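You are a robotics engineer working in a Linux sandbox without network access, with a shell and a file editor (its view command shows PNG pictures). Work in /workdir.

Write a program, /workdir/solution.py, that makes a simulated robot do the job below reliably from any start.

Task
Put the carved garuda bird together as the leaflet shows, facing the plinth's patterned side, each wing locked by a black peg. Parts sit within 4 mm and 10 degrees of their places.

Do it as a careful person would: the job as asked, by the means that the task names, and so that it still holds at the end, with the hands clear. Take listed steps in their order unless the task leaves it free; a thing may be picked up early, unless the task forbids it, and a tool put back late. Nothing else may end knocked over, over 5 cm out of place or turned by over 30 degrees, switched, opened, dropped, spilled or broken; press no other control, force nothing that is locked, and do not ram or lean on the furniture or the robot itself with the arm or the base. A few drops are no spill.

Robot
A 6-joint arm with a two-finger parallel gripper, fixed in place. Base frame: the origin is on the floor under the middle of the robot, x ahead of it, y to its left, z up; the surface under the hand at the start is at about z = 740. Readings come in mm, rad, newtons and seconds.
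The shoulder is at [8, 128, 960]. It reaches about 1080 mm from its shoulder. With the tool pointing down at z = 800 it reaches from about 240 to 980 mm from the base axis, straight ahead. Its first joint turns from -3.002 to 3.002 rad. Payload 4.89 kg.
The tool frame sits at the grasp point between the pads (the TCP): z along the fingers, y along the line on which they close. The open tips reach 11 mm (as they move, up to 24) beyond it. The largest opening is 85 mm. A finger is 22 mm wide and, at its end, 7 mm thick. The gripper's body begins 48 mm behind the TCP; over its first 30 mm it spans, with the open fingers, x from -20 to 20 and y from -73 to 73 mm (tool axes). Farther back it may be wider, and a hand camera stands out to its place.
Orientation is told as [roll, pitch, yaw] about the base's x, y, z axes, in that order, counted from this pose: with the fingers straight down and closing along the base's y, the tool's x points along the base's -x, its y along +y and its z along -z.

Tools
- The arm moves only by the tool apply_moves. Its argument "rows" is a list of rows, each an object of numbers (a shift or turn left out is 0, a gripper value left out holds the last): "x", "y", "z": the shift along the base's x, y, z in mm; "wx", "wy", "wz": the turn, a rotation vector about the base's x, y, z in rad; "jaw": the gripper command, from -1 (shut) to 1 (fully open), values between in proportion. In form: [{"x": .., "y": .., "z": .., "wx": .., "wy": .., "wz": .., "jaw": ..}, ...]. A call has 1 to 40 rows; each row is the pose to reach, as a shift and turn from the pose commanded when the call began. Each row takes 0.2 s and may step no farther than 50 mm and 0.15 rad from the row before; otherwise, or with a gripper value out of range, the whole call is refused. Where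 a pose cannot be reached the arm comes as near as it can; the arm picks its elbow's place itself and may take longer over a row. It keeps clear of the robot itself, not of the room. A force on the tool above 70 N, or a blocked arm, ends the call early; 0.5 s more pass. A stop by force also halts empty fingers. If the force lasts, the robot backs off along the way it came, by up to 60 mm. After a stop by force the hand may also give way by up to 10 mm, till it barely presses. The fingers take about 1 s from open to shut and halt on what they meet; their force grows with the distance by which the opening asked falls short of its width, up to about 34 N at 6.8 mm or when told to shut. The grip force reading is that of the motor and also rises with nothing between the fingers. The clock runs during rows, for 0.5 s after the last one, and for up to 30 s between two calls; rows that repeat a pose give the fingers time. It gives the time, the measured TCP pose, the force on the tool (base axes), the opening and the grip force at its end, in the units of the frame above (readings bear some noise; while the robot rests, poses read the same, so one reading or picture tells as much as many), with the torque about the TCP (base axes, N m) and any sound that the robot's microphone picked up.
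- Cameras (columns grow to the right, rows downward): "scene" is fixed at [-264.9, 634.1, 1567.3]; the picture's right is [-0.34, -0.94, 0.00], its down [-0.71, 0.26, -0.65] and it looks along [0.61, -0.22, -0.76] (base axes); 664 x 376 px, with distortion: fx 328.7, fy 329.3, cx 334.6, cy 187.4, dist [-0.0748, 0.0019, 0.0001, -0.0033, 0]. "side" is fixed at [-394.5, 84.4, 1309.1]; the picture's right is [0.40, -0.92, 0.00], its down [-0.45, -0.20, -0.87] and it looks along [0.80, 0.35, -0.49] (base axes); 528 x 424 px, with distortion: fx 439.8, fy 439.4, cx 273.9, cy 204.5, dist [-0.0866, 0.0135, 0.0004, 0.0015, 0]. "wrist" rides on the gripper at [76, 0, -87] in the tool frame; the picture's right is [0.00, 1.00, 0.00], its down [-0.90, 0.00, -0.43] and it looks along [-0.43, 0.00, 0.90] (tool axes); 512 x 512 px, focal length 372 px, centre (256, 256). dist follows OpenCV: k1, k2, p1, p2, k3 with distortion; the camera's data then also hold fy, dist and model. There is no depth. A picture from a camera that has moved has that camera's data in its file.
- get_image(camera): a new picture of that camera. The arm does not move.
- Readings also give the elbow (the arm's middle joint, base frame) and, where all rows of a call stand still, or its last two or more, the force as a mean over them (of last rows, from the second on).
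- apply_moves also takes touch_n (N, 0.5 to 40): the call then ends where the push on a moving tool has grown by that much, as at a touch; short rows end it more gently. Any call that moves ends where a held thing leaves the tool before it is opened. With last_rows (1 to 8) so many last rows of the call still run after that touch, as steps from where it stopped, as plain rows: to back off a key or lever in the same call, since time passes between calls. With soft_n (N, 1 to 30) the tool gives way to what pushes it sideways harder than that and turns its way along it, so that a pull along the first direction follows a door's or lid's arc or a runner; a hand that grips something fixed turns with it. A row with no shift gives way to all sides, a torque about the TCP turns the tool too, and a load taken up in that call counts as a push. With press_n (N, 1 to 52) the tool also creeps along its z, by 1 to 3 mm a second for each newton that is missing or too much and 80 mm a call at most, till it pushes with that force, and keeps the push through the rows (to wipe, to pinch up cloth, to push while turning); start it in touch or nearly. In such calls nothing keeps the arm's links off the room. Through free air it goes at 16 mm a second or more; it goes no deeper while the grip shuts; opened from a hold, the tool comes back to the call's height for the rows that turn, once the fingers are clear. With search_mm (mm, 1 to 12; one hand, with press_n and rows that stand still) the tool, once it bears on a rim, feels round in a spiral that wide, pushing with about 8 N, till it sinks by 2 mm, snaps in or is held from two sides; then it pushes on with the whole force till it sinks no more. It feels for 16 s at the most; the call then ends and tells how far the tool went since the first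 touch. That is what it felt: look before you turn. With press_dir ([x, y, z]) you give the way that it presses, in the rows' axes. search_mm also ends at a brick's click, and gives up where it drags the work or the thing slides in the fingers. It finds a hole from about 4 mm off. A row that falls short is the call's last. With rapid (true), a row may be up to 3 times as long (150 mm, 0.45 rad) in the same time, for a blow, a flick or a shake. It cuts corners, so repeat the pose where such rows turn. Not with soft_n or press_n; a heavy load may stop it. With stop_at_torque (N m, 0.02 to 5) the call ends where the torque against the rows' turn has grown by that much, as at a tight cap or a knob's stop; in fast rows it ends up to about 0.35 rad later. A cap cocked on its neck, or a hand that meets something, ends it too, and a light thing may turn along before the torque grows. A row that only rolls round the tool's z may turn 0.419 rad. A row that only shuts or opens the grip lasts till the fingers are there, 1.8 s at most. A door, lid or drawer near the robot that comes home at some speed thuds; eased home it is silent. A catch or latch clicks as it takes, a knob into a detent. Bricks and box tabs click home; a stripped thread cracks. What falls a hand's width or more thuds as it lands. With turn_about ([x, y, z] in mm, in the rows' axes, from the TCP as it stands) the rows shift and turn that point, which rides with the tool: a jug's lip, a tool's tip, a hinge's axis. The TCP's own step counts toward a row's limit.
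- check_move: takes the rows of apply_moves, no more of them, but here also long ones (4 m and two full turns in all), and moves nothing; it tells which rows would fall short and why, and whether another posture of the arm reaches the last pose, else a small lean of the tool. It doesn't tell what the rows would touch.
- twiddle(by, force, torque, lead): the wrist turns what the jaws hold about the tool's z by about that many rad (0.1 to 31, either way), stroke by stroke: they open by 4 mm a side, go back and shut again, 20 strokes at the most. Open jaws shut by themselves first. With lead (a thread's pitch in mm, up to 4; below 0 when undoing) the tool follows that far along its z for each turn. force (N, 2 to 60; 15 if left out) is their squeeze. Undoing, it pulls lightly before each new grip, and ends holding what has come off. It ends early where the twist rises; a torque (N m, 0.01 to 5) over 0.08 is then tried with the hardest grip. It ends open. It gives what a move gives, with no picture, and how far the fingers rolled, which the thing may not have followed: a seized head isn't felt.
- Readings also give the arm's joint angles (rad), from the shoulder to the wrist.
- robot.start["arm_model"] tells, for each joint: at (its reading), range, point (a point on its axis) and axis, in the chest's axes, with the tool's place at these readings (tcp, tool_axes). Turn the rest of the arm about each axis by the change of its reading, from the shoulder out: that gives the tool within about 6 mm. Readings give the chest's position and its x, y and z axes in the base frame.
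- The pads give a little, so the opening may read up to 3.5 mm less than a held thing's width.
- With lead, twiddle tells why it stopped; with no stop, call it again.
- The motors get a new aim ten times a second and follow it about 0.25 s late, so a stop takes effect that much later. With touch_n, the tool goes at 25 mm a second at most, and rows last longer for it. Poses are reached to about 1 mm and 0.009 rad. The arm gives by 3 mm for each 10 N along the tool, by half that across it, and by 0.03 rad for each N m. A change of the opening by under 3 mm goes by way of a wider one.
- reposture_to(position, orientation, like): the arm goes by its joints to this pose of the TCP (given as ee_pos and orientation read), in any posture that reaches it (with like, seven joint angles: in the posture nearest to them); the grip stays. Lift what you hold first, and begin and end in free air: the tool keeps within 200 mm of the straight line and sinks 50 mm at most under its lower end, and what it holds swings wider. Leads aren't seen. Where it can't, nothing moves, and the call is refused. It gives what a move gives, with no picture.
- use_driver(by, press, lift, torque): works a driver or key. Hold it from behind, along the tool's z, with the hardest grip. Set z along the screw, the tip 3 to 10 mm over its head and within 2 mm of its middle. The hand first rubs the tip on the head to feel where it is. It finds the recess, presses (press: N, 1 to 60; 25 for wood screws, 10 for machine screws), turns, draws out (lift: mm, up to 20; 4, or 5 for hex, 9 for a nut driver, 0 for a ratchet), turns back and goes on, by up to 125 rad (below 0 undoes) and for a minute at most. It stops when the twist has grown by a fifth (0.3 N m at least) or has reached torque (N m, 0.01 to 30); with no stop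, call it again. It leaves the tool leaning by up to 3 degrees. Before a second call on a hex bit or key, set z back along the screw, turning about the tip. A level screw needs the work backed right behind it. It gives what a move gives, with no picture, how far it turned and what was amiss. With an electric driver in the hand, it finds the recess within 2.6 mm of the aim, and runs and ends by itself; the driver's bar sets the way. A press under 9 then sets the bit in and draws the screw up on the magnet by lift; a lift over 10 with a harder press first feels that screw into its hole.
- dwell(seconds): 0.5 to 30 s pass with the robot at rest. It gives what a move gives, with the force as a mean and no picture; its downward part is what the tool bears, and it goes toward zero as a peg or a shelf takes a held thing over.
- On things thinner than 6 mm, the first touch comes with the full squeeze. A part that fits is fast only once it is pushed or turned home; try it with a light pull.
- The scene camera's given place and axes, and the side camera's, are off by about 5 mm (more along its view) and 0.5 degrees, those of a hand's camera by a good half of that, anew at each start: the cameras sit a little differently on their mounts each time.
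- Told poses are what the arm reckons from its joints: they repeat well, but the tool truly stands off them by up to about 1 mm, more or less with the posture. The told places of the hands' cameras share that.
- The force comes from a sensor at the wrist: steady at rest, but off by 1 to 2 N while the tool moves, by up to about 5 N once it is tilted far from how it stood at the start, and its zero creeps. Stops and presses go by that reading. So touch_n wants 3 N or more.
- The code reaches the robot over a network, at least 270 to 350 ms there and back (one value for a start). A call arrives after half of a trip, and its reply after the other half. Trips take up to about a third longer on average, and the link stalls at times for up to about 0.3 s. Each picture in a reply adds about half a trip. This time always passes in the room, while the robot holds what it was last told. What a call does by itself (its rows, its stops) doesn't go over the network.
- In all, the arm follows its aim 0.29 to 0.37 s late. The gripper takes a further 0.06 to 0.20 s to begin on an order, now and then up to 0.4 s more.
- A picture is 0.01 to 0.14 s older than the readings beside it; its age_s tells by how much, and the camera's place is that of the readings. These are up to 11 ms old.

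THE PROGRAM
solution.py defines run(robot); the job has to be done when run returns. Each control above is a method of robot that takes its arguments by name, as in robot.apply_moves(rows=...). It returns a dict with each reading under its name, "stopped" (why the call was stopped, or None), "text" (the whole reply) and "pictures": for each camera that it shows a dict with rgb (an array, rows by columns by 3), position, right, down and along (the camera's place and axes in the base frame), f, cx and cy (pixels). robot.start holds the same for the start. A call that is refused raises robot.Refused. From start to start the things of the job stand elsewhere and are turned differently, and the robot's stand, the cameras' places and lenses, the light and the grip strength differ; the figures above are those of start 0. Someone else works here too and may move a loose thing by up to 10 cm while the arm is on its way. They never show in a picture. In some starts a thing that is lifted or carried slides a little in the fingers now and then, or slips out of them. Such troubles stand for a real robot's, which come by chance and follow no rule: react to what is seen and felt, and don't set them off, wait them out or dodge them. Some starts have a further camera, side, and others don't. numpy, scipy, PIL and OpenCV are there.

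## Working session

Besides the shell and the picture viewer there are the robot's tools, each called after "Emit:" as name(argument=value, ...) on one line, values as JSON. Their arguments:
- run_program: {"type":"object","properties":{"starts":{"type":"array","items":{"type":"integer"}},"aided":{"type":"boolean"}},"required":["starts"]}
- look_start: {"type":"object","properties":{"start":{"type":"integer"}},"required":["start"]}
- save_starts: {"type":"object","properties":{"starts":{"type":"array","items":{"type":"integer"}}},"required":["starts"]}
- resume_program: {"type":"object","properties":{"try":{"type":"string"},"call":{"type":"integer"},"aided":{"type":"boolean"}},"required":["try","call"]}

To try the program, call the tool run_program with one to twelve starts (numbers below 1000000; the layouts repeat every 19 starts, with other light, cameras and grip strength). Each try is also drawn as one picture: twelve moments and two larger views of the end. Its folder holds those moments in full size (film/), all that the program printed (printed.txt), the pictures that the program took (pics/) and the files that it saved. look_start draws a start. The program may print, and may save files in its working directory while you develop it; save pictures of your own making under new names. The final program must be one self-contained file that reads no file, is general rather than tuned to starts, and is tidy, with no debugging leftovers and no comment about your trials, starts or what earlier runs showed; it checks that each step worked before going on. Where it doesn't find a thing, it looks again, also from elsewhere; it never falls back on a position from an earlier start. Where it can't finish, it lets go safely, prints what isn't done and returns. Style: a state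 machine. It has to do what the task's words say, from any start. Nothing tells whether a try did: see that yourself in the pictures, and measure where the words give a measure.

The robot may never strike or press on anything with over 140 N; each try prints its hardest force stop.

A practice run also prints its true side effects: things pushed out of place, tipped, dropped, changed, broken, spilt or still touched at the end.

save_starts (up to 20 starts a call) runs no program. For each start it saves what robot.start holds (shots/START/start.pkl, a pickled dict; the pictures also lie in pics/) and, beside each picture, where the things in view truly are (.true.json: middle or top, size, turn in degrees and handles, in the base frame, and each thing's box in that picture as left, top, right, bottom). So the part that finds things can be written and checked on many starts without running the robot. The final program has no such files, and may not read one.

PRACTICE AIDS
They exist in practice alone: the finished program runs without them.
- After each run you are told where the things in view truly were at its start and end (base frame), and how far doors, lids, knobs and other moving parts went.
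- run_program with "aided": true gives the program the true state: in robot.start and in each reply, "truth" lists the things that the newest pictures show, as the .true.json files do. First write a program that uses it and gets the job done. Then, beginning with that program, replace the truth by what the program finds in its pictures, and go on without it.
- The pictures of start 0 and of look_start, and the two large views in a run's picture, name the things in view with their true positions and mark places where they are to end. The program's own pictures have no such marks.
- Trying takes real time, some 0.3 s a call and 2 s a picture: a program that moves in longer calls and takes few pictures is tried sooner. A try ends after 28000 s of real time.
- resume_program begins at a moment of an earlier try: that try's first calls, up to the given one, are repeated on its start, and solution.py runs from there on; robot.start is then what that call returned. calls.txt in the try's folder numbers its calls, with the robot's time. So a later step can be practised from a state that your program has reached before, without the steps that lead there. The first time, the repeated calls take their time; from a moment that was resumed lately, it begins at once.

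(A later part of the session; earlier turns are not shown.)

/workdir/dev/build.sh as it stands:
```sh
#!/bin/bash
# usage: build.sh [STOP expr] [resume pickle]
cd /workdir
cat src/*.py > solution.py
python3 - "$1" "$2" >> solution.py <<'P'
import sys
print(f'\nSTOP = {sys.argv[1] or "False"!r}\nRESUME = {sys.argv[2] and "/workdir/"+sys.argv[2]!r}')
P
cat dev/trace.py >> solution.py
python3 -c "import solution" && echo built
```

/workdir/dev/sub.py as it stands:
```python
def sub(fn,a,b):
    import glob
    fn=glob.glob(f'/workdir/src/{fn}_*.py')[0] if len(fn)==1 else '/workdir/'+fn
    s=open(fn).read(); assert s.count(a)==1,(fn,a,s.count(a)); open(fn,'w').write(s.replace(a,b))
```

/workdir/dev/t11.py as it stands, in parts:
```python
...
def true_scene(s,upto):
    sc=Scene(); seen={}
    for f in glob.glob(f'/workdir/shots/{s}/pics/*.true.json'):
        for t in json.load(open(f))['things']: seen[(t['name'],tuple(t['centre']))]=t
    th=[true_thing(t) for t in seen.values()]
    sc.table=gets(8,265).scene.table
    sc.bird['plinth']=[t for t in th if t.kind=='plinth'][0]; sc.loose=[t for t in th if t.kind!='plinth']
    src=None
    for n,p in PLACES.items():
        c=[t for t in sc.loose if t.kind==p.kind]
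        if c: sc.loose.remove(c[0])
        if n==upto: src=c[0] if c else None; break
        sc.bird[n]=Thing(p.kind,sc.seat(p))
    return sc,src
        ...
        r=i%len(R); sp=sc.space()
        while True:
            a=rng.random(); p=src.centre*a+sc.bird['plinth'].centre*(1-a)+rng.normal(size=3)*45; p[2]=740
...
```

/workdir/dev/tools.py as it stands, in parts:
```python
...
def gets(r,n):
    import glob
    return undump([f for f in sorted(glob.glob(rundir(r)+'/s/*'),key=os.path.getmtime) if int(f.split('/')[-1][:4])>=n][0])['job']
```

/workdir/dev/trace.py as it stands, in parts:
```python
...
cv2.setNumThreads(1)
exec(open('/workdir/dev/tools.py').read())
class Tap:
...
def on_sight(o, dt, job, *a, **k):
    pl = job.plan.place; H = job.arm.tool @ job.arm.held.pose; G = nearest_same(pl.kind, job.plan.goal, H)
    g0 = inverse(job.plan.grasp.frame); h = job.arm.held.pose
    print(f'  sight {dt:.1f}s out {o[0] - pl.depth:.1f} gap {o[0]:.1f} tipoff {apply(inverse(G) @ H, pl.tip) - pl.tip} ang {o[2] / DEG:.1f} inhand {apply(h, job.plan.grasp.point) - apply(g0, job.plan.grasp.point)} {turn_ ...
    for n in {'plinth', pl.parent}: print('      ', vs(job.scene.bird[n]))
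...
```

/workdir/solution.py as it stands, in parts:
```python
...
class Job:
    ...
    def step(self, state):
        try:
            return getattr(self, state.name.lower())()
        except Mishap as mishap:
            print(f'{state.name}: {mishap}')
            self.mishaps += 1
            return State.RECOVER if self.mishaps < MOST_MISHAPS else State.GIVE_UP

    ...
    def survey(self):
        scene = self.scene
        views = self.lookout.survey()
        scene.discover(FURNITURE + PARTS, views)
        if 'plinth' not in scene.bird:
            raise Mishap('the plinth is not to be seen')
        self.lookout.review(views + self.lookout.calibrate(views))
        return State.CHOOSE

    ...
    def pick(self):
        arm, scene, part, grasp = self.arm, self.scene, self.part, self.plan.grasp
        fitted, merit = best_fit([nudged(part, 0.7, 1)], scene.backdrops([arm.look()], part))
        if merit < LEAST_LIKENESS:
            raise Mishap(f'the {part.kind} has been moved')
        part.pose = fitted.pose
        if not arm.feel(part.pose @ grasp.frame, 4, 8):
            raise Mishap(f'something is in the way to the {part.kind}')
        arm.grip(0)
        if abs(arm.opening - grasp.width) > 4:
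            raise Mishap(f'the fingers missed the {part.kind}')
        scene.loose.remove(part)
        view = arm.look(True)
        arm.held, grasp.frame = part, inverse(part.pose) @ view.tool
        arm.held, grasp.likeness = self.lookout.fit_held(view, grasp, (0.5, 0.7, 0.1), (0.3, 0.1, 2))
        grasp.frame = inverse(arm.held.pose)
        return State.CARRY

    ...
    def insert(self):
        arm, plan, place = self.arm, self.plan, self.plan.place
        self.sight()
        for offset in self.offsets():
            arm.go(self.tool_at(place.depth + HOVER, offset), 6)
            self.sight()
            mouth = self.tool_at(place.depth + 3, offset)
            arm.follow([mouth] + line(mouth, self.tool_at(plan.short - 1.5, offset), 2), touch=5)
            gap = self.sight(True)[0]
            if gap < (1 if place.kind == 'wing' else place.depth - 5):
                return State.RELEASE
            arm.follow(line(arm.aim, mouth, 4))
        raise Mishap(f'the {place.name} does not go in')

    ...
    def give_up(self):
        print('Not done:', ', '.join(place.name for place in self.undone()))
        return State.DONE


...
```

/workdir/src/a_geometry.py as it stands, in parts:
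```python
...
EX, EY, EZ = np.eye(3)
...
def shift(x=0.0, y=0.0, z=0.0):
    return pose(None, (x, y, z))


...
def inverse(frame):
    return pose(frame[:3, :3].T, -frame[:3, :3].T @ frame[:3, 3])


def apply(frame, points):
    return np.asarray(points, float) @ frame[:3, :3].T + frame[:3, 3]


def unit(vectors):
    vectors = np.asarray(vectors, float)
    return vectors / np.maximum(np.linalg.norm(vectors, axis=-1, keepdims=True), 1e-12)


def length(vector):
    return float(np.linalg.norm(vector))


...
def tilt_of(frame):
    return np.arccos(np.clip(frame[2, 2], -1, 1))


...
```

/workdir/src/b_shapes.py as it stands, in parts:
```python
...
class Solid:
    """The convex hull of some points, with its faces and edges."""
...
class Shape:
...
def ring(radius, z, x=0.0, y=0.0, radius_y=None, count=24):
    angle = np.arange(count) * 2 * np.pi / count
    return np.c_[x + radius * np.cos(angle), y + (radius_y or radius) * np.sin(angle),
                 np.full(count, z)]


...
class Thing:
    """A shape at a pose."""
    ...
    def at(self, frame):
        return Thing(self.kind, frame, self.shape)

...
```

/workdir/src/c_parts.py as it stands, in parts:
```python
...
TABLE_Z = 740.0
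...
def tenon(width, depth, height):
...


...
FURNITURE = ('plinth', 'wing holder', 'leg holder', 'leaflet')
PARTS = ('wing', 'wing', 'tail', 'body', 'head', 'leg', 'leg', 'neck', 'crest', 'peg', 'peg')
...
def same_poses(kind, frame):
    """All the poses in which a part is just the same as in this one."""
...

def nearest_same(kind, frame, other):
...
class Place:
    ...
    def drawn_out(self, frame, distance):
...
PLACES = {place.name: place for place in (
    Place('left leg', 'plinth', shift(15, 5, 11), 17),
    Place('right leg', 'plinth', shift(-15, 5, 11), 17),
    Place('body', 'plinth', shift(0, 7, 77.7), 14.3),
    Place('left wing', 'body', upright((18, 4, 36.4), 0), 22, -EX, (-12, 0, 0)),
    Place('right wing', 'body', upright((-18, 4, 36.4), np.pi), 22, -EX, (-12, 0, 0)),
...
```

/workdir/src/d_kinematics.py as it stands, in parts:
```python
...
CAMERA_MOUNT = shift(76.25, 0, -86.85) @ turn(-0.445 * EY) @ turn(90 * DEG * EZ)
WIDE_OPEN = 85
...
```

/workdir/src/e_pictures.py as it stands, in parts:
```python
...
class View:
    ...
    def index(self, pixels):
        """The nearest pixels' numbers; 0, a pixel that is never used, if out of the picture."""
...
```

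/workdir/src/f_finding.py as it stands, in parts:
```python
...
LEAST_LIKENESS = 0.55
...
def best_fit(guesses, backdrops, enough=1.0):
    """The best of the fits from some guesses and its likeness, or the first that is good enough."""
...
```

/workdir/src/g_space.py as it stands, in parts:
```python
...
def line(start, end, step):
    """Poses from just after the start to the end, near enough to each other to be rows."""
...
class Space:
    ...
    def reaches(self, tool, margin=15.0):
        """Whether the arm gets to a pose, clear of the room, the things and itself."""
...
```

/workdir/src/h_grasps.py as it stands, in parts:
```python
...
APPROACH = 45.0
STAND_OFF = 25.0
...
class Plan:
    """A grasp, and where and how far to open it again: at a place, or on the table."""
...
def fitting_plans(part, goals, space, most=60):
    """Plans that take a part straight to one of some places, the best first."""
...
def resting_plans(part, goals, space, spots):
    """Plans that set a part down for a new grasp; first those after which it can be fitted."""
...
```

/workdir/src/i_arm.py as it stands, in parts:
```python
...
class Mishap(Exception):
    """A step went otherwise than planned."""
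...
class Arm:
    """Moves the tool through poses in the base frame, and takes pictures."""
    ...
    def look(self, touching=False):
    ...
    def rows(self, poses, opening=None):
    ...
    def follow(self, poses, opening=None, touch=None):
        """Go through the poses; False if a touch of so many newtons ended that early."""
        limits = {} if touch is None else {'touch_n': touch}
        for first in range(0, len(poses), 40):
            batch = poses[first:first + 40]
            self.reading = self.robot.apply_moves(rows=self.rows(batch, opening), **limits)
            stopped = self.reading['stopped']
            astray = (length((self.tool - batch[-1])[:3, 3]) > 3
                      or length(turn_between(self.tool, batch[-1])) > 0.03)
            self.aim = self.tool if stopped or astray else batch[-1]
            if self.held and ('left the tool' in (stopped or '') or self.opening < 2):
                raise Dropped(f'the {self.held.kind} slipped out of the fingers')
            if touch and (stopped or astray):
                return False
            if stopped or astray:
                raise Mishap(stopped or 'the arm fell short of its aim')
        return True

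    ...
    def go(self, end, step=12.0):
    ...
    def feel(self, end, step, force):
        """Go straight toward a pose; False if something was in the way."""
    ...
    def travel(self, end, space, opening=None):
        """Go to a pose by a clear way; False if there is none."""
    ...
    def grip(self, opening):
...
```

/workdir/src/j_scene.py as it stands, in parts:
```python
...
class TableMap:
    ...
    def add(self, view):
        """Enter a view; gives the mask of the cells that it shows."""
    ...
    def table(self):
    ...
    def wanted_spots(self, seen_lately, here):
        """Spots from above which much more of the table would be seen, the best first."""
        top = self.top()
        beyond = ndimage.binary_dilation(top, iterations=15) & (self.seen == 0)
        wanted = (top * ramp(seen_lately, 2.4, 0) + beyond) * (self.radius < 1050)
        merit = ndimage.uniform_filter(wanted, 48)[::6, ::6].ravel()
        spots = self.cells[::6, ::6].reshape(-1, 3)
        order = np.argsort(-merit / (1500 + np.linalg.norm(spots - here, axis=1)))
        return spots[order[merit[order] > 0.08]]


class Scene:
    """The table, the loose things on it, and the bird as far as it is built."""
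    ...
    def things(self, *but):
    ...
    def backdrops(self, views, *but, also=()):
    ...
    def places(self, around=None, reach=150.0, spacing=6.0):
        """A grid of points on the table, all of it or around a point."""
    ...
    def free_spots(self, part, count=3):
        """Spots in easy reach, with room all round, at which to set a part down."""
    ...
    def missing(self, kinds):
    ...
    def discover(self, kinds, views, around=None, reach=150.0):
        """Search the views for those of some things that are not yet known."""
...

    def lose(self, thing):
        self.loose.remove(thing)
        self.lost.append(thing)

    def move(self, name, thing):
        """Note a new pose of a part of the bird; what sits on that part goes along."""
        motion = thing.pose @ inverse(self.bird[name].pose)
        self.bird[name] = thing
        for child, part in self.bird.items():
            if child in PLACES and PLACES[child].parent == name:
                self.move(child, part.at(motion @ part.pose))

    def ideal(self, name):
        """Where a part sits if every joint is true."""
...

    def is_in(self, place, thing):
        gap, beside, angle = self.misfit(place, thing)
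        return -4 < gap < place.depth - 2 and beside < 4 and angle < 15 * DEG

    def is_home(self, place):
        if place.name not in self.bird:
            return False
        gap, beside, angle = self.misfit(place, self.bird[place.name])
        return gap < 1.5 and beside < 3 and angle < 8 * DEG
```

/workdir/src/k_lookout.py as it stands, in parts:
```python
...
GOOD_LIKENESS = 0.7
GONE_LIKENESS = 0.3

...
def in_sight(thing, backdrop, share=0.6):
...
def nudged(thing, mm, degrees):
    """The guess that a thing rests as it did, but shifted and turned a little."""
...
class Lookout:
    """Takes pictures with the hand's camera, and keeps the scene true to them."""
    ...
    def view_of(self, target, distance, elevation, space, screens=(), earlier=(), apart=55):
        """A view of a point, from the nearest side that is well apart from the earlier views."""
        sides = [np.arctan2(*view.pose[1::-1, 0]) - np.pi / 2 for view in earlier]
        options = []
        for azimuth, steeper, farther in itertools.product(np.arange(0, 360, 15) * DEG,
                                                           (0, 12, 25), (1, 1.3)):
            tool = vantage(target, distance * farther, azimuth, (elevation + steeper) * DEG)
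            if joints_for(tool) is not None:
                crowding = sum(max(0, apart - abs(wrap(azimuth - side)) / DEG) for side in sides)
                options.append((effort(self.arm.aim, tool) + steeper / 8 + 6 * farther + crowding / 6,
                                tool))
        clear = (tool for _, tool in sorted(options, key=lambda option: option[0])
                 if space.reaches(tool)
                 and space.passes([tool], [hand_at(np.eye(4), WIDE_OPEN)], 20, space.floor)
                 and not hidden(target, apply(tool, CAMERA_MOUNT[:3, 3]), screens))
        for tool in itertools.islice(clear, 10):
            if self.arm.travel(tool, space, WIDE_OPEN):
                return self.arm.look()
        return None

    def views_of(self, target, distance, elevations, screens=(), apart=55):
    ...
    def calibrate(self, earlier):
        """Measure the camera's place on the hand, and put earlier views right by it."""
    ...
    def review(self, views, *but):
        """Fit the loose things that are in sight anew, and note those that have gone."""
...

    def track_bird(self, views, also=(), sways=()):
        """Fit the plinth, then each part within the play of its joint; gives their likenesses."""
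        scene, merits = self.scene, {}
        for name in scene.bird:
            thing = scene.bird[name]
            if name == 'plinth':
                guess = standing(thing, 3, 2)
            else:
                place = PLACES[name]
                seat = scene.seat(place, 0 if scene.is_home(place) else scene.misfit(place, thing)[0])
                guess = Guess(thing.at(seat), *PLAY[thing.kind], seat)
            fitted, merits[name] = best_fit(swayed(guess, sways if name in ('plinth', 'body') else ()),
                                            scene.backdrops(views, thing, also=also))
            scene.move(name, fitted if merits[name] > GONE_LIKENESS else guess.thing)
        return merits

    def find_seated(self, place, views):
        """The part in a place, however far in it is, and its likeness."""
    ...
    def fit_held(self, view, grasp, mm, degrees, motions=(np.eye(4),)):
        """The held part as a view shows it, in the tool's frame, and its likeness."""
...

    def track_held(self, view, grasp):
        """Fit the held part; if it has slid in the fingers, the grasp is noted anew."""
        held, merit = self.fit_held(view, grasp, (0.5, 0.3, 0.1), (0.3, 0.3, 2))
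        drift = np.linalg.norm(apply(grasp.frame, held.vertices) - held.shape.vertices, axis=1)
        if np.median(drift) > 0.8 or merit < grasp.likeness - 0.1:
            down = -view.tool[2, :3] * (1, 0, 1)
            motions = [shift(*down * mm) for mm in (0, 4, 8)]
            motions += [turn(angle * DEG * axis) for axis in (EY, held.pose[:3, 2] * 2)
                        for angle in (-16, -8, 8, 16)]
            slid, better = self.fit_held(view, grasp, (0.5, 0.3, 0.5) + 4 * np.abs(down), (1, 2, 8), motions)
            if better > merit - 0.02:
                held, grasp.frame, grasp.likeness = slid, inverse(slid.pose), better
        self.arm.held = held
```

```bash
kill -- -$(cat /tmp/bash_jobs.1000/ac3c2f65ff3c/pid); cd /workdir && python3 - <<'E'
import sys; sys.path.insert(0,'dev')
from sub import sub
sub('k',"for tool in itertools.islice(clear, 10):","for tool in itertools.islice(clear, 0, 16, 2):")
sub('j',"order[merit[order] > 0.08]]","order[(merit[order] > 0.08) & (self.radius[::6, ::6].ravel()[order] > 420)]]")
sub('k','''    def track_bird(self''','''    def search_near(self, point, elevations):
        """Look round a point of the table for whatever is missing."""
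        views = self.views_of(np.r_[point[:2], TABLE_Z + 10], 330, elevations, apart=80)
        self.review(views)
        self.scene.discover(FURNITURE + PARTS, views, point, 260)

    def find_bird(self):
        """Find the plinth anew, with all that stands on it."""
        scene, centre = self.scene, self.scene.bird['plinth'].centre
        views = self.views_of(centre, 400, (75, 55, 55))
        plinth = search('plinth', scene.backdrops(views, *scene.bird.values()), scene.places(centre))
        if not plinth:
            raise Mishap('the plinth is not to be seen')
        scene.move('plinth', plinth)

    def check_bird(self, target, names):
        """Measure how some parts sit, and note those of all the bird's parts that are gone."""
        scene = self.scene
        for _ in range(2):
            views = self.views_of(apply(scene.bird['plinth'].pose, target), 200, (33, 42))
            merits = self.track_bird(views)
            if merits['plinth'] > LEAST_LIKENESS:
                break
            self.find_bird()
        else:
            raise Mishap('the plinth is not where it was')
        for place in PLACES.values():
            thing = scene.bird.get(place.name)
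            if thing and (place.name in names or merits[place.name] < LEAST_LIKENESS):
                seated, merit = self.find_seated(place, views)
                if merit > SEATED_LIKENESS:
                    scene.bird[place.name] = seated
                elif any(in_sight(thing, backdrop, 0.2) for backdrop in scene.backdrops(views, thing)):
                    scene.take_off(place.name)
        self.review(views)

    def track_bird(self''')
sub('k',"GONE_LIKENESS = 0.3","SEATED_LIKENESS = 0.45\nGONE_LIKENESS = 0.3")
sub('j','''    def move(self, name''','''    def take_off(self, name):
        """Note that a part has come off the bird, with what sat on it."""
        self.lost.append(self.bird.pop(name))
        for place in PLACES.values():
            if place.parent == name and place.name in self.bird:
                self.take_off(place.name)

    def move(self, name''')
s=open('src/j_scene.py').read(); a=s.index('    def is_in('); b=s.index('    def is_home('); open('src/j_scene.py','w').write(s[:a]+s[b:])
sub('dev/t11.py',"    sc.table=gets(8,265).scene.table","    c=np.vstack([ring(t.shape.radius*.7+70,z,*t.centre[:2],count=8) for t in th for z in (720,740)]); sc.table=Thing('table',np.eye(4),Shape([Solid(c,BLUE)]))")
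sub('dev/t11.py',"while True:","for _ in range(200):")
E
cat > src/l_job.py <<'E'


# ----------------------------------------------------------------------------
# The job, as a state machine. Each state's method returns the next state.
# ----------------------------------------------------------------------------

State = enum.Enum('State', 'SURVEY CHOOSE SEARCH LOCATE APPROACH PICK CARRY INSERT PRESS '
                           'SET_DOWN RELEASE CHECK RECOVER FINISH GIVE_UP DONE')
HOVER = 6.0
MOST_SETBACKS = 12

# Where to aim in turn: heights for a wing, which binds if low but not if a little high;
# for the other parts, steps along and across the camera's line of sight.
WING_LIFTS = (1, 3, 5, -1, 2, 7, -3)
NUDGES = ((0, 0), (0, 0), (1.3, 0), (-1.3, 0), (0, 1.3), (0, -1.3), (2.6, 0), (-2.6, 0))


class Job:
    def __init__(self, robot):
        self.arm, self.scene = Arm(robot), Scene()
        self.lookout = Lookout(self.arm, self.scene)
        self.part, self.places, self.plan = None, [], None
        self.fewest_undone, self.setbacks = len(PLACES), 0

    def step(self, state):
        try:
            return getattr(self, state.name.lower())()
        except Mishap as mishap:
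            print(f'{state.name}: {mishap}')
            self.setbacks += 1
            return State.RECOVER if self.setbacks < MOST_SETBACKS else State.GIVE_UP

    def undone(self):
        return [place for place in PLACES.values() if not self.scene.is_home(place)]

    def survey(self):
        """Find everything on the table, and measure the camera against the plinth."""
        views = self.lookout.survey()
        self.scene.loose.clear()
        self.scene.discover(FURNITURE + PARTS, views)
        if not self.scene.bird:
            raise Mishap('the plinth is not to be seen')
        self.lookout.review(views + self.lookout.calibrate(views))
        return State.CHOOSE

    def choose(self):
        """Take up the first step of the leaflet that is not done."""
        scene, undone = self.scene, self.undone()
        if len(undone) < self.fewest_undone:
            self.fewest_undone, self.setbacks = len(undone), 0
        if not undone:
            return State.FINISH
        if self.setbacks >= MOST_SETBACKS:
            return State.GIVE_UP
        self.plan, self.places = None, [place for place in undone if place.kind == undone[0].kind]
        for place in self.places:
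            if place.name in scene.bird:
                self.setbacks += 1
                # A peg that stays far out stands on its wing's tenon.
                if place.kind == 'peg' and scene.gap(place) > 14 and self.setbacks % 2:
                    place = PLACES[place.name.replace('peg', 'wing')]
                self.part, self.places = scene.bird[place.name], [place]
                return State.APPROACH
        parts = [thing for thing in scene.loose if thing.kind == undone[0].kind]
        if scene.lost or not parts:
            return State.SEARCH
        self.part = max(parts, key=lambda part: tilt_of(part.pose))
        return State.LOCATE

    def search(self):
        """Look where things were lost; failing that, everywhere, and behind the large things."""
        scene, kind = self.scene, self.places[0].kind
        if scene.lost:
            thing = scene.lost.pop()
            if thing.kind in scene.missing(FURNITURE + PARTS):
                self.lookout.search_near(thing.centre, (70, 50, 50))
            return State.CHOOSE
        scene.discover(FURNITURE + PARTS, self.lookout.survey())
        for thing in scene.things():
            if thing.kind in FURNITURE and kind in scene.missing(PARTS):
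                self.lookout.search_near(thing.centre, (35, 35, 35, 35))
        if not any(thing.kind == kind for thing in scene.loose):
            self.setbacks += 3
            raise Mishap(f'no {kind} is to be seen')
        return State.CHOOSE

    def locate(self):
        self.lookout.locate(self.part)
        return State.APPROACH

    def plans(self):
        scene, part = self.scene, self.part
        space = scene.space(part)
        goals = {place: same_poses(part.kind, scene.goal(place)) for place in self.places}
        if part not in scene.loose:
            goals = {place: [nearest_same(part.kind, goals[place][0], part.pose)] for place in goals}
        yield from fitting_plans(part, goals, space)[:12]
        if part in scene.loose:
            self.setbacks += 1
            yield from resting_plans(part, goals, space, scene.free_spots(part))[:12]

    def approach(self):
        """Choose a grasp, and bring the open hand up to it."""
        for self.plan in self.plans():
            ready = self.part.pose @ self.plan.grasp.frame @ shift(z=-APPROACH)
            if self.arm.travel(ready, self.scene.space(), self.plan.grasp.opening):
                return State.PICK
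        raise Mishap(f'the {self.part.kind} is out of reach')

    def pick(self):
        """Make sure that the part is still there, grip it, and see how it sits in the fingers."""
        arm, scene, part, grasp = self.arm, self.scene, self.part, self.plan.grasp
        fitted, merit = best_fit([nudged(part, 0.7, 1)], scene.backdrops([arm.look()], part))
        if merit < SEATED_LIKENESS:
            raise Mishap(f'the {part.kind} has been moved')
        part.pose = fitted.pose
        tool = part.pose @ grasp.frame
        if not arm.feel(tool, 4, 6):
            if length((arm.tool - tool)[:3, 3]) > 3:
                raise Mishap(f'something is in the way to the {part.kind}')
            arm.go(shift(z=0.5) @ arm.aim)
        arm.grip(0)
        if abs(arm.opening - grasp.width) > 4:
            arm.grip(grasp.opening)
            raise Mishap(f'the fingers missed the {part.kind}')
        scene.remove(part)
        self.lookout.note_held(part, grasp)
        return State.PRESS if self.plan.place and self.is_entered() else State.CARRY

    def tool_at(self, gap, offset=(0, 0, 0)):
        """The tool's pose with which the held part is so far short of its place."""
        frame = self.plan.place.drawn_out(self.plan.goal, gap)
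        return shift(*offset) @ frame @ inverse(self.arm.held.pose)

    def misfit(self):
        return self.plan.place.misfit(self.arm.tool @ self.arm.held.pose, self.plan.goal)

    def is_entered(self):
        gap, beside, _ = self.misfit()
        return -8 < gap < self.plan.place.depth - 5 and beside < 10

    def carry(self):
        """Lift the part, and bring it before its place or over its spot on the table."""
        arm, plan = self.arm, self.plan
        arm.go(shift(z=plan.grasp.lift) @ arm.aim, 6)
        end = (self.tool_at(plan.place.depth + STAND_OFF) if plan.place
               else shift(z=STAND_OFF) @ plan.goal @ inverse(arm.held.pose))
        if not arm.travel(end, self.scene.space()):
            raise Mishap(f'there is no way to carry the {self.part.kind}')
        return State.INSERT if plan.place else State.SET_DOWN

    def sight(self, touching=False):
        """Look at the held part and the bird, and put the goal right."""
        arm, plan = self.arm, self.plan
        view = arm.look(touching)
        if not touching:
            self.lookout.track_held(view, plan.grasp)
        sways = np.outer((3, 6, 9), plan.goal[:3, :3] @ plan.place.way)
        merits = self.lookout.track_bird([view], [arm.held.at(view.tool @ arm.held.pose)],
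                                         sways if touching and self.part.kind == 'wing' else ())
        if max(merits['plinth'], merits[plan.place.parent]) < SEATED_LIKENESS:
            raise Mishap('the bird is not where it was')
        plan.goal = nearest_same(self.part.kind, self.scene.goal(plan.place), plan.goal)

    def offsets(self):
        if self.part.kind == 'wing':
            return np.outer(WING_LIFTS, EZ)
        eye = apply(self.arm.aim, CAMERA_MOUNT[:3, 3])
        along = unit((self.plan.goal[:3, 3] - eye) * (1, 1, 0))
        return np.array(NUDGES) @ [along, np.cross(EZ, along)]

    def insert(self):
        """Line the part up by sight and push it in gently; if it meets the rim, aim anew."""
        arm, place = self.arm, self.plan.place
        self.sight()
        for offset in self.offsets():
            arm.feel(self.tool_at(place.depth + HOVER, offset), 3, 8)
            self.sight()
            mouth = self.tool_at(place.depth + 3, offset)
            arm.follow([mouth] + line(mouth, self.tool_at(self.plan.short - 2, offset), 2), touch=5)
            self.sight(touching=True)
            if self.is_entered() and (place.kind != 'wing' or self.misfit()[0] < 10):
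                return State.PRESS
            arm.follow(line(arm.aim, mouth, 4))
        raise Mishap(f'the {place.name} does not go in')

    def press(self):
        """Push a part that has entered its place the rest of the way."""
        for force in (6, 9, 12):
            if self.misfit()[0] > self.plan.short + 1:
                self.arm.feel(self.tool_at(self.plan.short - 2), 1.5, force)
                self.sight(touching=True)
        return State.RELEASE

    def set_down(self):
        """Lower the part till it stands."""
        arm, plan = self.arm, self.plan
        self.lookout.track_held(arm.look(), plan.grasp)
        tool = plan.goal @ inverse(arm.held.pose)
        if arm.feel(shift(z=16) @ tool, 3, 6):
            arm.feel(shift(z=-4) @ tool, 1.2, 3)
        return State.RELEASE

    def release(self):
        """Open the fingers and draw them back."""
        arm, plan = self.arm, self.plan
        part, arm.held = arm.held.at(arm.tool @ arm.held.pose), None
        if plan.place:
            self.scene.add(plan.place, part)
        else:
            self.scene.loose.append(part)
        arm.grip(plan.opening)
        arm.go(arm.aim @ shift(z=-APPROACH), 6)
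        self.part = part
        return State.CHECK if plan.place else State.LOCATE

    def check(self):
        """See whether the part sits in its place."""
        place, plinth = self.plan.place, self.scene.bird['plinth']
        target = apply(inverse(plinth.pose), self.scene.ideal(place.name)[:3, 3]) + 15 * EZ
        self.lookout.check_bird(np.minimum(target, 140), [place.name])
        return State.CHOOSE

    def recover(self):
        """Get clear after a mishap; a part that is still held goes back to where it was."""
        arm, scene, plan = self.arm, self.scene, self.plan
        if arm.held and arm.opening > 2:
            if plan.place and self.is_entered():
                return State.RELEASE
            spot = self.part.centre if plan.place else scene.free_spots(self.part)[self.setbacks % 3]
            goal = shift(*(spot - self.part.centre)[:2]) @ self.part.pose
            self.plan = Plan(plan.grasp, goal, plan.grasp.opening)
            if plan.place and self.misfit()[1] < 10:
                arm.go(self.tool_at(plan.place.depth + STAND_OFF), 6)
            return State.CARRY
        dropped, arm.held = arm.held, None
        if dropped:
            scene.lost.append(dropped.at(arm.tool @ dropped.pose))
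        back = arm.aim @ shift(z=-30)
        if scene.table and scene.space().reaches(back, 5.0):
            arm.feel(back, 5, 15)
        if not scene.bird:
            return State.SURVEY
        if plan and plan.place and length((arm.tool - plan.goal)[:2, 3]) < 200:
            if plan.place.name not in scene.bird:
                scene.add(plan.place, self.part.at(plan.place.drawn_out(plan.goal, 5)))
            return State.CHECK
        return State.CHOOSE

    def finish(self):
        """Check every part once more, and take the hand away."""
        self.lookout.check_bird((0, 0, 120), PLACES)
        if self.undone():
            self.setbacks += 1
            return State.CHOOSE
        self.arm.travel(shift(z=80) @ self.arm.aim, self.scene.space())
        print('The bird is put together.')
        return State.DONE

    def give_up(self):
        """Lay down what is held, get clear, and say what is left."""
        arm, scene = self.arm, self.scene
        try:
            if arm.held and arm.opening > 2:
                spot = scene.free_spots(self.part)[0]
                arm.travel(shift(*(spot - arm.aim[:3, 3])[:2]) @ arm.aim, scene.space())
                arm.feel(shift(z=TABLE_Z - arm.aim[2, 3]) @ arm.aim, 3, 5)
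            arm.held = None
            arm.grip(min(WIDE_OPEN, arm.opening + 20))
            arm.feel(shift(z=80) @ arm.aim, 5, 15)
        except Mishap as mishap:
            print(f'GIVE_UP: {mishap}')
        print('Not done:', ', '.join(place.name for place in self.undone()) or 'the last check')
        return State.DONE


def run(robot):
    job, state = Job(robot), State.SURVEY
    while state is not State.DONE:
        state = job.step(state)
E
python3 - <<'E'
import sys; sys.path.insert(0,'/workdir/dev')
from sub import sub
sub('l','''            self.plan = Plan(plan.grasp, goal, plan.grasp.opening)
            if plan.place and self.misfit()[1] < 10:
                arm.go(self.tool_at(plan.place.depth + STAND_OFF), 6)
''','''            if plan.place and self.misfit()[1] < 10:
                arm.go(self.tool_at(plan.place.depth + STAND_OFF), 6)
            self.plan = Plan(plan.grasp, goal, plan.grasp.opening)
''')
sub('j','''    def lose(self, thing):
        self.loose.remove(thing)
''','''    def add(self, place, thing):
        self.bird[place.name] = thing
        self.bird = {name: self.bird[name] for name in ('plinth', *PLACES) if name in self.bird}

    def remove(self, thing):
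        self.loose = [other for other in self.loose if other is not thing]
        self.bird = {name: other for name, other in self.bird.items() if other is not thing}

    def lose(self, thing):
        self.remove(thing)
''')
sub('j','''    def is_home(self''','''    def gap(self, place):
        return self.misfit(place, self.bird[place.name])[0]

    def is_home(self''')
sub('k',"scene.misfit(place, thing)[0])","scene.gap(place))")
sub('k','''    def track_held(self''','''    def note_held(self, part, grasp):
        """See how a part sits in the fingers that have just shut on it."""
        view = self.arm.look(touching=True)
        self.arm.held, grasp.frame = part, inverse(part.pose) @ view.tool
        self.arm.held, grasp.likeness = self.fit_held(view, grasp, (0.5, 0.7, 0.1), (0.3, 0.1, 2))
        grasp.frame = inverse(self.arm.held.pose)

    def track_held(self''')
sub('dev/trace.py',"    pl = job.plan.place; H","    o = job.misfit(); pl = job.plan.place; H")
sub('i',"""            self.reading = self.robot.apply_moves(rows=self.rows(batch, opening), **limits)
""","""            try:
                self.reading = self.robot.apply_moves(rows=self.rows(batch, opening), **limits)
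            except self.robot.Refused as refusal:
                raise Mishap(f'a move was refused: {refusal}') from refusal
""")
sub('l',"[mouth] + line(mouth","line(arm.aim, mouth, 5) + line(mouth")
E
dev/build.sh "job.setbacks>4"
```

```text
built
```

Emit:
run_program(starts=[1,2,3,4,5,6], aided=true)

```text
start 1: the program ran to its end; ended at 2 s after 2 calls; force stops 0; side effects: none; picture: runs/012_start1/film.png
truly, at the start (base frame, mm): bird plinth middle [512.0, 446.0, 754.0], turned -9.0 degrees; carved bird body middle [328.0, 321.0, 768.0], turned 6.0 degrees; bird leg middle [228.0, 375.0, 780.0], turned 68.0 degrees; carved wing middle [755.0, 419.0, 793.0], turned -169.0 degrees; black locking peg middle [64.0, 456.0, 746.0], turned -82.0 degrees; bird leg middle [206.0, 637.0, 780.0], turned -106.0 degrees; carved wing middle [870.0, 344.0, 793.0], turned 11.0 degrees; black locking peg middle [163.0, 352.0, 746.0], turned -61.0 degrees; fan-shaped tail middle [724.0, 312.0, 807.0], turned 11.0 degrees; bird neck middle [116.0, 612.0, 768.0], turned 126.0 degrees; beaked bird head middle [452.0, 279.0, 756.0], turned 85.0 degrees; red crest middle [334.0, 447.0, 773.0], turned -6.0 degrees; wing holder middle [803.0, 377.0, 753.0], turned 11.0 degrees
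truly, at the end (base frame, mm): bird plinth middle [512.0, 446.0, 754.0], turned -9.0 degrees; carved bird body middle [328.0, 321.0, 768.0], turned 6.0 degrees; bird leg middle [228.0, 375.0, 780.0], turned 68.0 degrees; carved wing middle [755.0, 419.0, 793.0], turned -169.0 degrees; black locking peg middle [64.0, 456.0, 746.0], turned -82.0 degrees; bird leg middle [206.0, 637.0, 780.0], turned -106.0 degrees; carved wing middle [870.0, 344.0, 793.0], turned 11.0 degrees; black locking peg middle [163.0, 352.0, 746.0], turned -61.0 degrees; fan-shaped tail middle [724.0, 312.0, 807.0], turned 11.0 degrees; bird neck middle [116.0, 612.0, 768.0], turned 126.0 degrees; beaked bird head middle [452.0, 279.0, 756.0], turned 85.0 degrees; red crest middle [334.0, 447.0, 773.0], turned -6.0 degrees
Traceback (most recent call last):
  File "solution.py", line 2151, in run
    last, state = state, job.step(state)
                         ~~~~~~~~^^^^^^^
  File "solution.py", line 1815, in step
    return getattr(self, state.name.lower())()
           ~~~~~~~~~~~~~~~~~~~~~~~~~~~~~~~~~^^
  File "solution.py", line 1826, in survey
    views = self.lookout.survey()
  File "solution.py", line 1651, in survey
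    view = next(filter(None, fresh), None)
  File "solution.py", line 1650, in <genexpr>
    fresh = (self.view_of(spot, 450, 80, space) for spot in spots[:40:2])
             ~~~~~~~~~~~~^^^^^^^^^^^^^^^^^^^^^^
  File "solution.py", line 1625, in view_of
    for tool in itertools.islice(clear, 0, 16, 2):
                ~~~~~~~~~~~~~~~~^^^^^^^^^^^^^^^^^
  File "solution.py", line 1624, in <genexpr>
    and not hidden(target, apply(tool, CAMERA_MOUNT[:3, 3]), screens))
            ^^^^^^
NameError: name 'hidden' is not defined
END SURVEY undone ['left leg', 'right leg', 'body', 'left wing', 'right wing', 'left peg', 'right peg', 'tail', 'neck', 'head', 'crest'] clock 1.5 cpu 1 real 1 MB 143

start 2: the program ran to its end; ended at 2 s after 2 calls; force stops 0; side effects: none; picture: runs/012_start2/film.png
truly, at the start (base frame, mm): bird plinth middle [462.0, 542.0, 754.0], turned 6.0 degrees; carved bird body middle [343.0, 406.0, 768.0], turned 115.0 degrees; bird leg middle [207.0, 667.0, 780.0], turned -90.0 degrees; carved wing middle [730.0, 505.0, 793.0], turned 174.0 degrees; black locking peg middle [7.0, 461.0, 746.0], turned -173.0 degrees; bird leg middle [68.0, 711.0, 780.0], turned -129.0 degrees; carved wing middle [819.0, 401.0, 793.0], turned -6.0 degrees; black locking peg middle [281.0, 631.0, 746.0], turned -121.0 degrees; fan-shaped tail middle [670.0, 411.0, 807.0], turned -6.0 degrees; bird neck middle [147.0, 363.0, 768.0], turned 162.0 degrees; beaked bird head middle [568.0, 342.0, 756.0], turned 68.0 degrees; red crest middle [252.0, 505.0, 773.0], turned -6.0 degrees
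truly, at the end (base frame, mm): bird plinth middle [462.0, 542.0, 754.0], turned 6.0 degrees; carved bird body middle [343.0, 406.0, 768.0], turned 115.0 degrees; bird leg middle [207.0, 667.0, 780.0], turned -90.0 degrees; carved wing middle [730.0, 505.0, 793.0], turned 174.0 degrees; black locking peg middle [7.0, 461.0, 746.0], turned -173.0 degrees; bird leg middle [68.0, 711.0, 780.0], turned -129.0 degrees; carved wing middle [819.0, 401.0, 793.0], turned -6.0 degrees; black locking peg middle [281.0, 631.0, 746.0], turned -121.0 degrees; fan-shaped tail middle [670.0, 411.0, 807.0], turned -6.0 degrees; bird neck middle [147.0, 363.0, 768.0], turned 162.0 degrees; beaked bird head middle [568.0, 342.0, 756.0], turned 68.0 degrees; red crest middle [252.0, 505.0, 773.0], turned -6.0 degrees
Traceback (most recent call last):
  File "solution.py", line 2151, in run
    last, state = state, job.step(state)
                         ~~~~~~~~^^^^^^^
  File "solution.py", line 1815, in step
    return getattr(self, state.name.lower())()
           ~~~~~~~~~~~~~~~~~~~~~~~~~~~~~~~~~^^
  File "solution.py", line 1826, in survey
    views = self.lookout.survey()
  File "solution.py", line 1651, in survey
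    view = next(filter(None, fresh), None)
  File "solution.py", line 1650, in <genexpr>
    fresh = (self.view_of(spot, 450, 80, space) for spot in spots[:40:2])
             ~~~~~~~~~~~~^^^^^^^^^^^^^^^^^^^^^^
  File "solution.py", line 1625, in view_of
    for tool in itertools.islice(clear, 0, 16, 2):
                ~~~~~~~~~~~~~~~~^^^^^^^^^^^^^^^^^
  File "solution.py", line 1624, in <genexpr>
    and not hidden(target, apply(tool, CAMERA_MOUNT[:3, 3]), screens))
            ^^^^^^
NameError: name 'hidden' is not defined
END SURVEY undone ['left leg', 'right leg', 'body', 'left wing', 'right wing', 'left peg', 'right peg', 'tail', 'neck', 'head', 'crest'] clock 1.4 cpu 1 real 1 MB 143

start 3: the program ran to its end; ended at 2 s after 2 calls; force stops 0; side effects: none; picture: runs/012_start3/film.png
truly, at the start (base frame, mm): bird plinth middle [582.0, 461.0, 754.0], turned -3.0 degrees; carved bird body middle [394.0, 314.0, 768.0], turned 1.0 degrees; bird leg middle [232.0, 678.0, 780.0], turned 23.0 degrees; carved wing middle [800.0, 367.0, 793.0], turned -160.0 degrees; black locking peg middle [156.0, 411.0, 746.0], turned -19.0 degrees; bird leg middle [352.0, 613.0, 780.0], turned 88.0 degrees; carved wing middle [925.0, 311.0, 793.0], turned 20.0 degrees; black locking peg middle [223.0, 316.0, 746.0], turned -3.0 degrees; fan-shaped tail middle [786.0, 255.0, 807.0], turned 20.0 degrees; bird neck middle [458.0, 370.0, 768.0], turned -39.0 degrees; beaked bird head middle [618.0, 260.0, 756.0], turned 11.0 degrees; red crest middle [392.0, 432.0, 773.0], turned -9.0 degrees; leg holder middle [325.0, 486.0, 751.0], turned -9.0 degrees
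truly, at the end (base frame, mm): bird plinth middle [582.0, 461.0, 754.0], turned -3.0 degrees; carved bird body middle [394.0, 314.0, 768.0], turned 1.0 degrees; bird leg middle [232.0, 678.0, 780.0], turned 23.0 degrees; carved wing middle [800.0, 367.0, 793.0], turned -160.0 degrees; black locking peg middle [156.0, 411.0, 746.0], turned -19.0 degrees; bird leg middle [352.0, 613.0, 780.0], turned 88.0 degrees; carved wing middle [925.0, 311.0, 793.0], turned 20.0 degrees; black locking peg middle [223.0, 316.0, 746.0], turned -3.0 degrees; fan-shaped tail middle [786.0, 255.0, 807.0], turned 20.0 degrees; bird neck middle [458.0, 370.0, 768.0], turned -39.0 degrees; beaked bird head middle [618.0, 260.0, 756.0], turned 11.0 degrees; red crest middle [392.0, 432.0, 773.0], turned -9.0 degrees; leg holder middle [325.0, 486.0, 751.0], turned -9.0 degrees
Traceback (most recent call last):
  File "solution.py", line 2151, in run
    last, state = state, job.step(state)
                         ~~~~~~~~^^^^^^^
  File "solution.py", line 1815, in step
    return getattr(self, state.name.lower())()
           ~~~~~~~~~~~~~~~~~~~~~~~~~~~~~~~~~^^
  File "solution.py", line 1826, in survey
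    views = self.lookout.survey()
  File "solution.py", line 1651, in survey
    view = next(filter(None, fresh), None)
  File "solution.py", line 1650, in <genexpr>
    fresh = (self.view_of(spot, 450, 80, space) for spot in spots[:40:2])
             ~~~~~~~~~~~~^^^^^^^^^^^^^^^^^^^^^^
  File "solution.py", line 1625, in view_of
    for tool in itertools.islice(clear, 0, 16, 2):
                ~~~~~~~~~~~~~~~~^^^^^^^^^^^^^^^^^
  File "solution.py", line 1624, in <genexpr>
    and not hidden(target, apply(tool, CAMERA_MOUNT[:3, 3]), screens))
            ^^^^^^
NameError: name 'hidden' is not defined
END SURVEY undone ['left leg', 'right leg', 'body', 'left wing', 'right wing', 'left peg', 'right peg', 'tail', 'neck', 'head', 'crest'] clock 1.2 cpu 1 real 1 MB 143

start 4: the program ran to its end; ended at 2 s after 2 calls; force stops 0; side effects: none; picture: runs/012_start4/film.png
truly, at the start (base frame, mm): bird plinth middle [370.0, 517.0, 754.0], turned -9.0 degrees; carved bird body middle [287.0, 373.0, 768.0], turned 66.0 degrees; bird leg middle [-17.0, 601.0, 780.0], turned 170.0 degrees; carved wing middle [637.0, 501.0, 793.0], turned -179.0 degrees; black locking peg middle [-85.0, 650.0, 746.0], turned -109.0 degrees; bird leg middle [32.0, 372.0, 780.0], turned -16.0 degrees; carved wing middle [738.0, 408.0, 793.0], turned 1.0 degrees; black locking peg middle [-18.0, 439.0, 746.0], turned -76.0 degrees; fan-shaped tail middle [589.0, 400.0, 807.0], turned 1.0 degrees; bird neck middle [178.0, 359.0, 768.0], turned -53.0 degrees; beaked bird head middle [396.0, 324.0, 756.0], turned 63.0 degrees; red crest middle [185.0, 453.0, 773.0], turned -27.0 degrees; leg holder middle [137.0, 525.0, 751.0], turned -27.0 degrees; bird leaflet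 middle [365.0, 714.0, 873.0], turned -23.0 degrees
truly, at the end (base frame, mm): bird plinth middle [370.0, 517.0, 754.0], turned -9.0 degrees; carved bird body middle [287.0, 373.0, 768.0], turned 66.0 degrees; bird leg middle [-17.0, 601.0, 780.0], turned 170.0 degrees; carved wing middle [637.0, 501.0, 793.0], turned -179.0 degrees; black locking peg middle [-85.0, 650.0, 746.0], turned -109.0 degrees; bird leg middle [32.0, 372.0, 780.0], turned -16.0 degrees; carved wing middle [738.0, 408.0, 793.0], turned 1.0 degrees; black locking peg middle [-18.0, 439.0, 746.0], turned -76.0 degrees; fan-shaped tail middle [589.0, 400.0, 807.0], turned 1.0 degrees; bird neck middle [178.0, 359.0, 768.0], turned -53.0 degrees; beaked bird head middle [396.0, 324.0, 756.0], turned 63.0 degrees; red crest middle [185.0, 453.0, 773.0], turned -27.0 degrees; leg holder middle [137.0, 525.0, 751.0], turned -27.0 degrees
Traceback (most recent call last):
  File "solution.py", line 2151, in run
    last, state = state, job.step(state)
                         ~~~~~~~~^^^^^^^
  File "solution.py", line 1815, in step
    return getattr(self, state.name.lower())()
           ~~~~~~~~~~~~~~~~~~~~~~~~~~~~~~~~~^^
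  File "solution.py", line 1826, in survey
    views = self.lookout.survey()
  File "solution.py", line 1651, in survey
    view = next(filter(None, fresh), None)
  File "solution.py", line 1650, in <genexpr>
    fresh = (self.view_of(spot, 450, 80, space) for spot in spots[:40:2])
             ~~~~~~~~~~~~^^^^^^^^^^^^^^^^^^^^^^
  File "solution.py", line 1625, in view_of
    for tool in itertools.islice(clear, 0, 16, 2):
                ~~~~~~~~~~~~~~~~^^^^^^^^^^^^^^^^^
  File "solution.py", line 1624, in <genexpr>
    and not hidden(target, apply(tool, CAMERA_MOUNT[:3, 3]), screens))
            ^^^^^^
NameError: name 'hidden' is not defined
END SURVEY undone ['left leg', 'right leg', 'body', 'left wing', 'right wing', 'left peg', 'right peg', 'tail', 'neck', 'head', 'crest'] clock 1.7 cpu 1 real 1 MB 143

start 5: the program ran to its end; ended at 2 s after 2 calls; force stops 0; side effects: none; picture: runs/012_start5/film.png
truly, at the start (base frame, mm): bird plinth middle [405.0, 482.0, 754.0], turned -9.0 degrees; carved bird body middle [315.0, 354.0, 768.0], turned -119.0 degrees; bird leg middle [47.0, 404.0, 780.0], turned -88.0 degrees; carved wing middle [658.0, 470.0, 793.0], turned -165.0 degrees; black locking peg middle [99.0, 716.0, 746.0], turned 36.0 degrees; bird leg middle [85.0, 346.0, 780.0], turned 135.0 degrees; carved wing middle [778.0, 405.0, 793.0], turned 15.0 degrees; black locking peg middle [247.0, 595.0, 746.0], turned -85.0 degrees; fan-shaped tail middle [636.0, 360.0, 807.0], turned 15.0 degrees; bird neck middle [431.0, 316.0, 768.0], turned -127.0 degrees; beaked bird head middle [546.0, 288.0, 756.0], turned -130.0 degrees; red crest middle [224.0, 424.0, 773.0], turned -23.0 degrees
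truly, at the end (base frame, mm): bird plinth middle [405.0, 482.0, 754.0], turned -9.0 degrees; carved bird body middle [315.0, 354.0, 768.0], turned -119.0 degrees; bird leg middle [47.0, 404.0, 780.0], turned -88.0 degrees; carved wing middle [658.0, 470.0, 793.0], turned -165.0 degrees; black locking peg middle [99.0, 716.0, 746.0], turned 36.0 degrees; bird leg middle [85.0, 346.0, 780.0], turned 135.0 degrees; carved wing middle [778.0, 405.0, 793.0], turned 15.0 degrees; black locking peg middle [247.0, 595.0, 746.0], turned -85.0 degrees; fan-shaped tail middle [636.0, 360.0, 807.0], turned 15.0 degrees; bird neck middle [431.0, 316.0, 768.0], turned -127.0 degrees; beaked bird head middle [546.0, 288.0, 756.0], turned -130.0 degrees; red crest middle [224.0, 424.0, 773.0], turned -23.0 degrees
Traceback (most recent call last):
  File "solution.py", line 2151, in run
    last, state = state, job.step(state)
                         ~~~~~~~~^^^^^^^
  File "solution.py", line 1815, in step
    return getattr(self, state.name.lower())()
           ~~~~~~~~~~~~~~~~~~~~~~~~~~~~~~~~~^^
  File "solution.py", line 1826, in survey
    views = self.lookout.survey()
  File "solution.py", line 1651, in survey
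    view = next(filter(None, fresh), None)
  File "solution.py", line 1650, in <genexpr>
    fresh = (self.view_of(spot, 450, 80, space) for spot in spots[:40:2])
             ~~~~~~~~~~~~^^^^^^^^^^^^^^^^^^^^^^
  File "solution.py", line 1625, in view_of
    for tool in itertools.islice(clear, 0, 16, 2):
                ~~~~~~~~~~~~~~~~^^^^^^^^^^^^^^^^^
  File "solution.py", line 1624, in <genexpr>
    and not hidden(target, apply(tool, CAMERA_MOUNT[:3, 3]), screens))
            ^^^^^^
NameError: name 'hidden' is not defined
END SURVEY undone ['left leg', 'right leg', 'body', 'left wing', 'right wing', 'left peg', 'right peg', 'tail', 'neck', 'head', 'crest'] clock 1.4 cpu 1 real 1 MB 143

start 6: the program ran to its end; ended at 2 s after 2 calls; force stops 0; side effects: none; picture: runs/012_start6/film.png
truly, at the start (base frame, mm): bird plinth middle [511.0, 517.0, 754.0], turned -9.0 degrees; carved bird body middle [384.0, 359.0, 768.0], turned 83.0 degrees; bird leg middle [99.0, 687.0, 780.0], turned -158.0 degrees; carved wing middle [780.0, 508.0, 793.0], turned 155.0 degrees; black locking peg middle [182.0, 778.0, 746.0], turned -115.0 degrees; bird leg middle [130.0, 447.0, 780.0], turned -145.0 degrees; carved wing middle [830.0, 380.0, 793.0], turned -25.0 degrees; black locking peg middle [240.0, 526.0, 767.0], turned 3.0 degrees; fan-shaped tail middle [692.0, 438.0, 807.0], turned -25.0 degrees; bird neck middle [362.0, 460.0, 768.0], turned 16.0 degrees; beaked bird head middle [595.0, 339.0, 756.0], turned 143.0 degrees; red crest middle [340.0, 531.0, 773.0], turned 3.0 degrees; leg holder middle [263.0, 569.0, 751.0], turned 3.0 degrees; bird leaflet middle [543.0, 789.0, 873.0], turned -7.0 degrees
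truly, at the end (base frame, mm): bird plinth middle [511.0, 517.0, 754.0], turned -9.0 degrees; carved bird body middle [384.0, 359.0, 768.0], turned 83.0 degrees; bird leg middle [99.0, 687.0, 780.0], turned -158.0 degrees; carved wing middle [780.0, 508.0, 793.0], turned 155.0 degrees; black locking peg middle [182.0, 778.0, 746.0], turned -115.0 degrees; bird leg middle [130.0, 447.0, 780.0], turned -145.0 degrees; carved wing middle [830.0, 380.0, 793.0], turned -25.0 degrees; black locking peg middle [240.0, 526.0, 767.0], turned 3.0 degrees; fan-shaped tail middle [692.0, 438.0, 807.0], turned -25.0 degrees; bird neck middle [362.0, 460.0, 768.0], turned 16.0 degrees; beaked bird head middle [595.0, 339.0, 756.0], turned 143.0 degrees; red crest middle [340.0, 531.0, 773.0], turned 3.0 degrees; leg holder middle [263.0, 569.0, 751.0], turned 3.0 degrees; bird leaflet middle [543.0, 789.0, 873.0], turned -7.0 degrees
Traceback (most recent call last):
  File "solution.py", line 2151, in run
    last, state = state, job.step(state)
                         ~~~~~~~~^^^^^^^
  File "solution.py", line 1815, in step
    return getattr(self, state.name.lower())()
           ~~~~~~~~~~~~~~~~~~~~~~~~~~~~~~~~~^^
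  File "solution.py", line 1826, in survey
    views = self.lookout.survey()
  File "solution.py", line 1651, in survey
    view = next(filter(None, fresh), None)
  File "solution.py", line 1650, in <genexpr>
    fresh = (self.view_of(spot, 450, 80, space) for spot in spots[:40:2])
             ~~~~~~~~~~~~^^^^^^^^^^^^^^^^^^^^^^
  File "solution.py", line 1625, in view_of
    for tool in itertools.islice(clear, 0, 16, 2):
                ~~~~~~~~~~~~~~~~^^^^^^^^^^^^^^^^^
  File "solution.py", line 1624, in <genexpr>
    and not hidden(target, apply(tool, CAMERA_MOUNT[:3, 3]), screens))
            ^^^^^^
NameError: name 'hidden' is not defined
END SURVEY undone ['left leg', 'right leg', 'body', 'left wing', 'right wing', 'left peg', 'right peg', 'tail', 'neck', 'head', 'crest'] clock 1.6 cpu 1 real 1 MB 143
```

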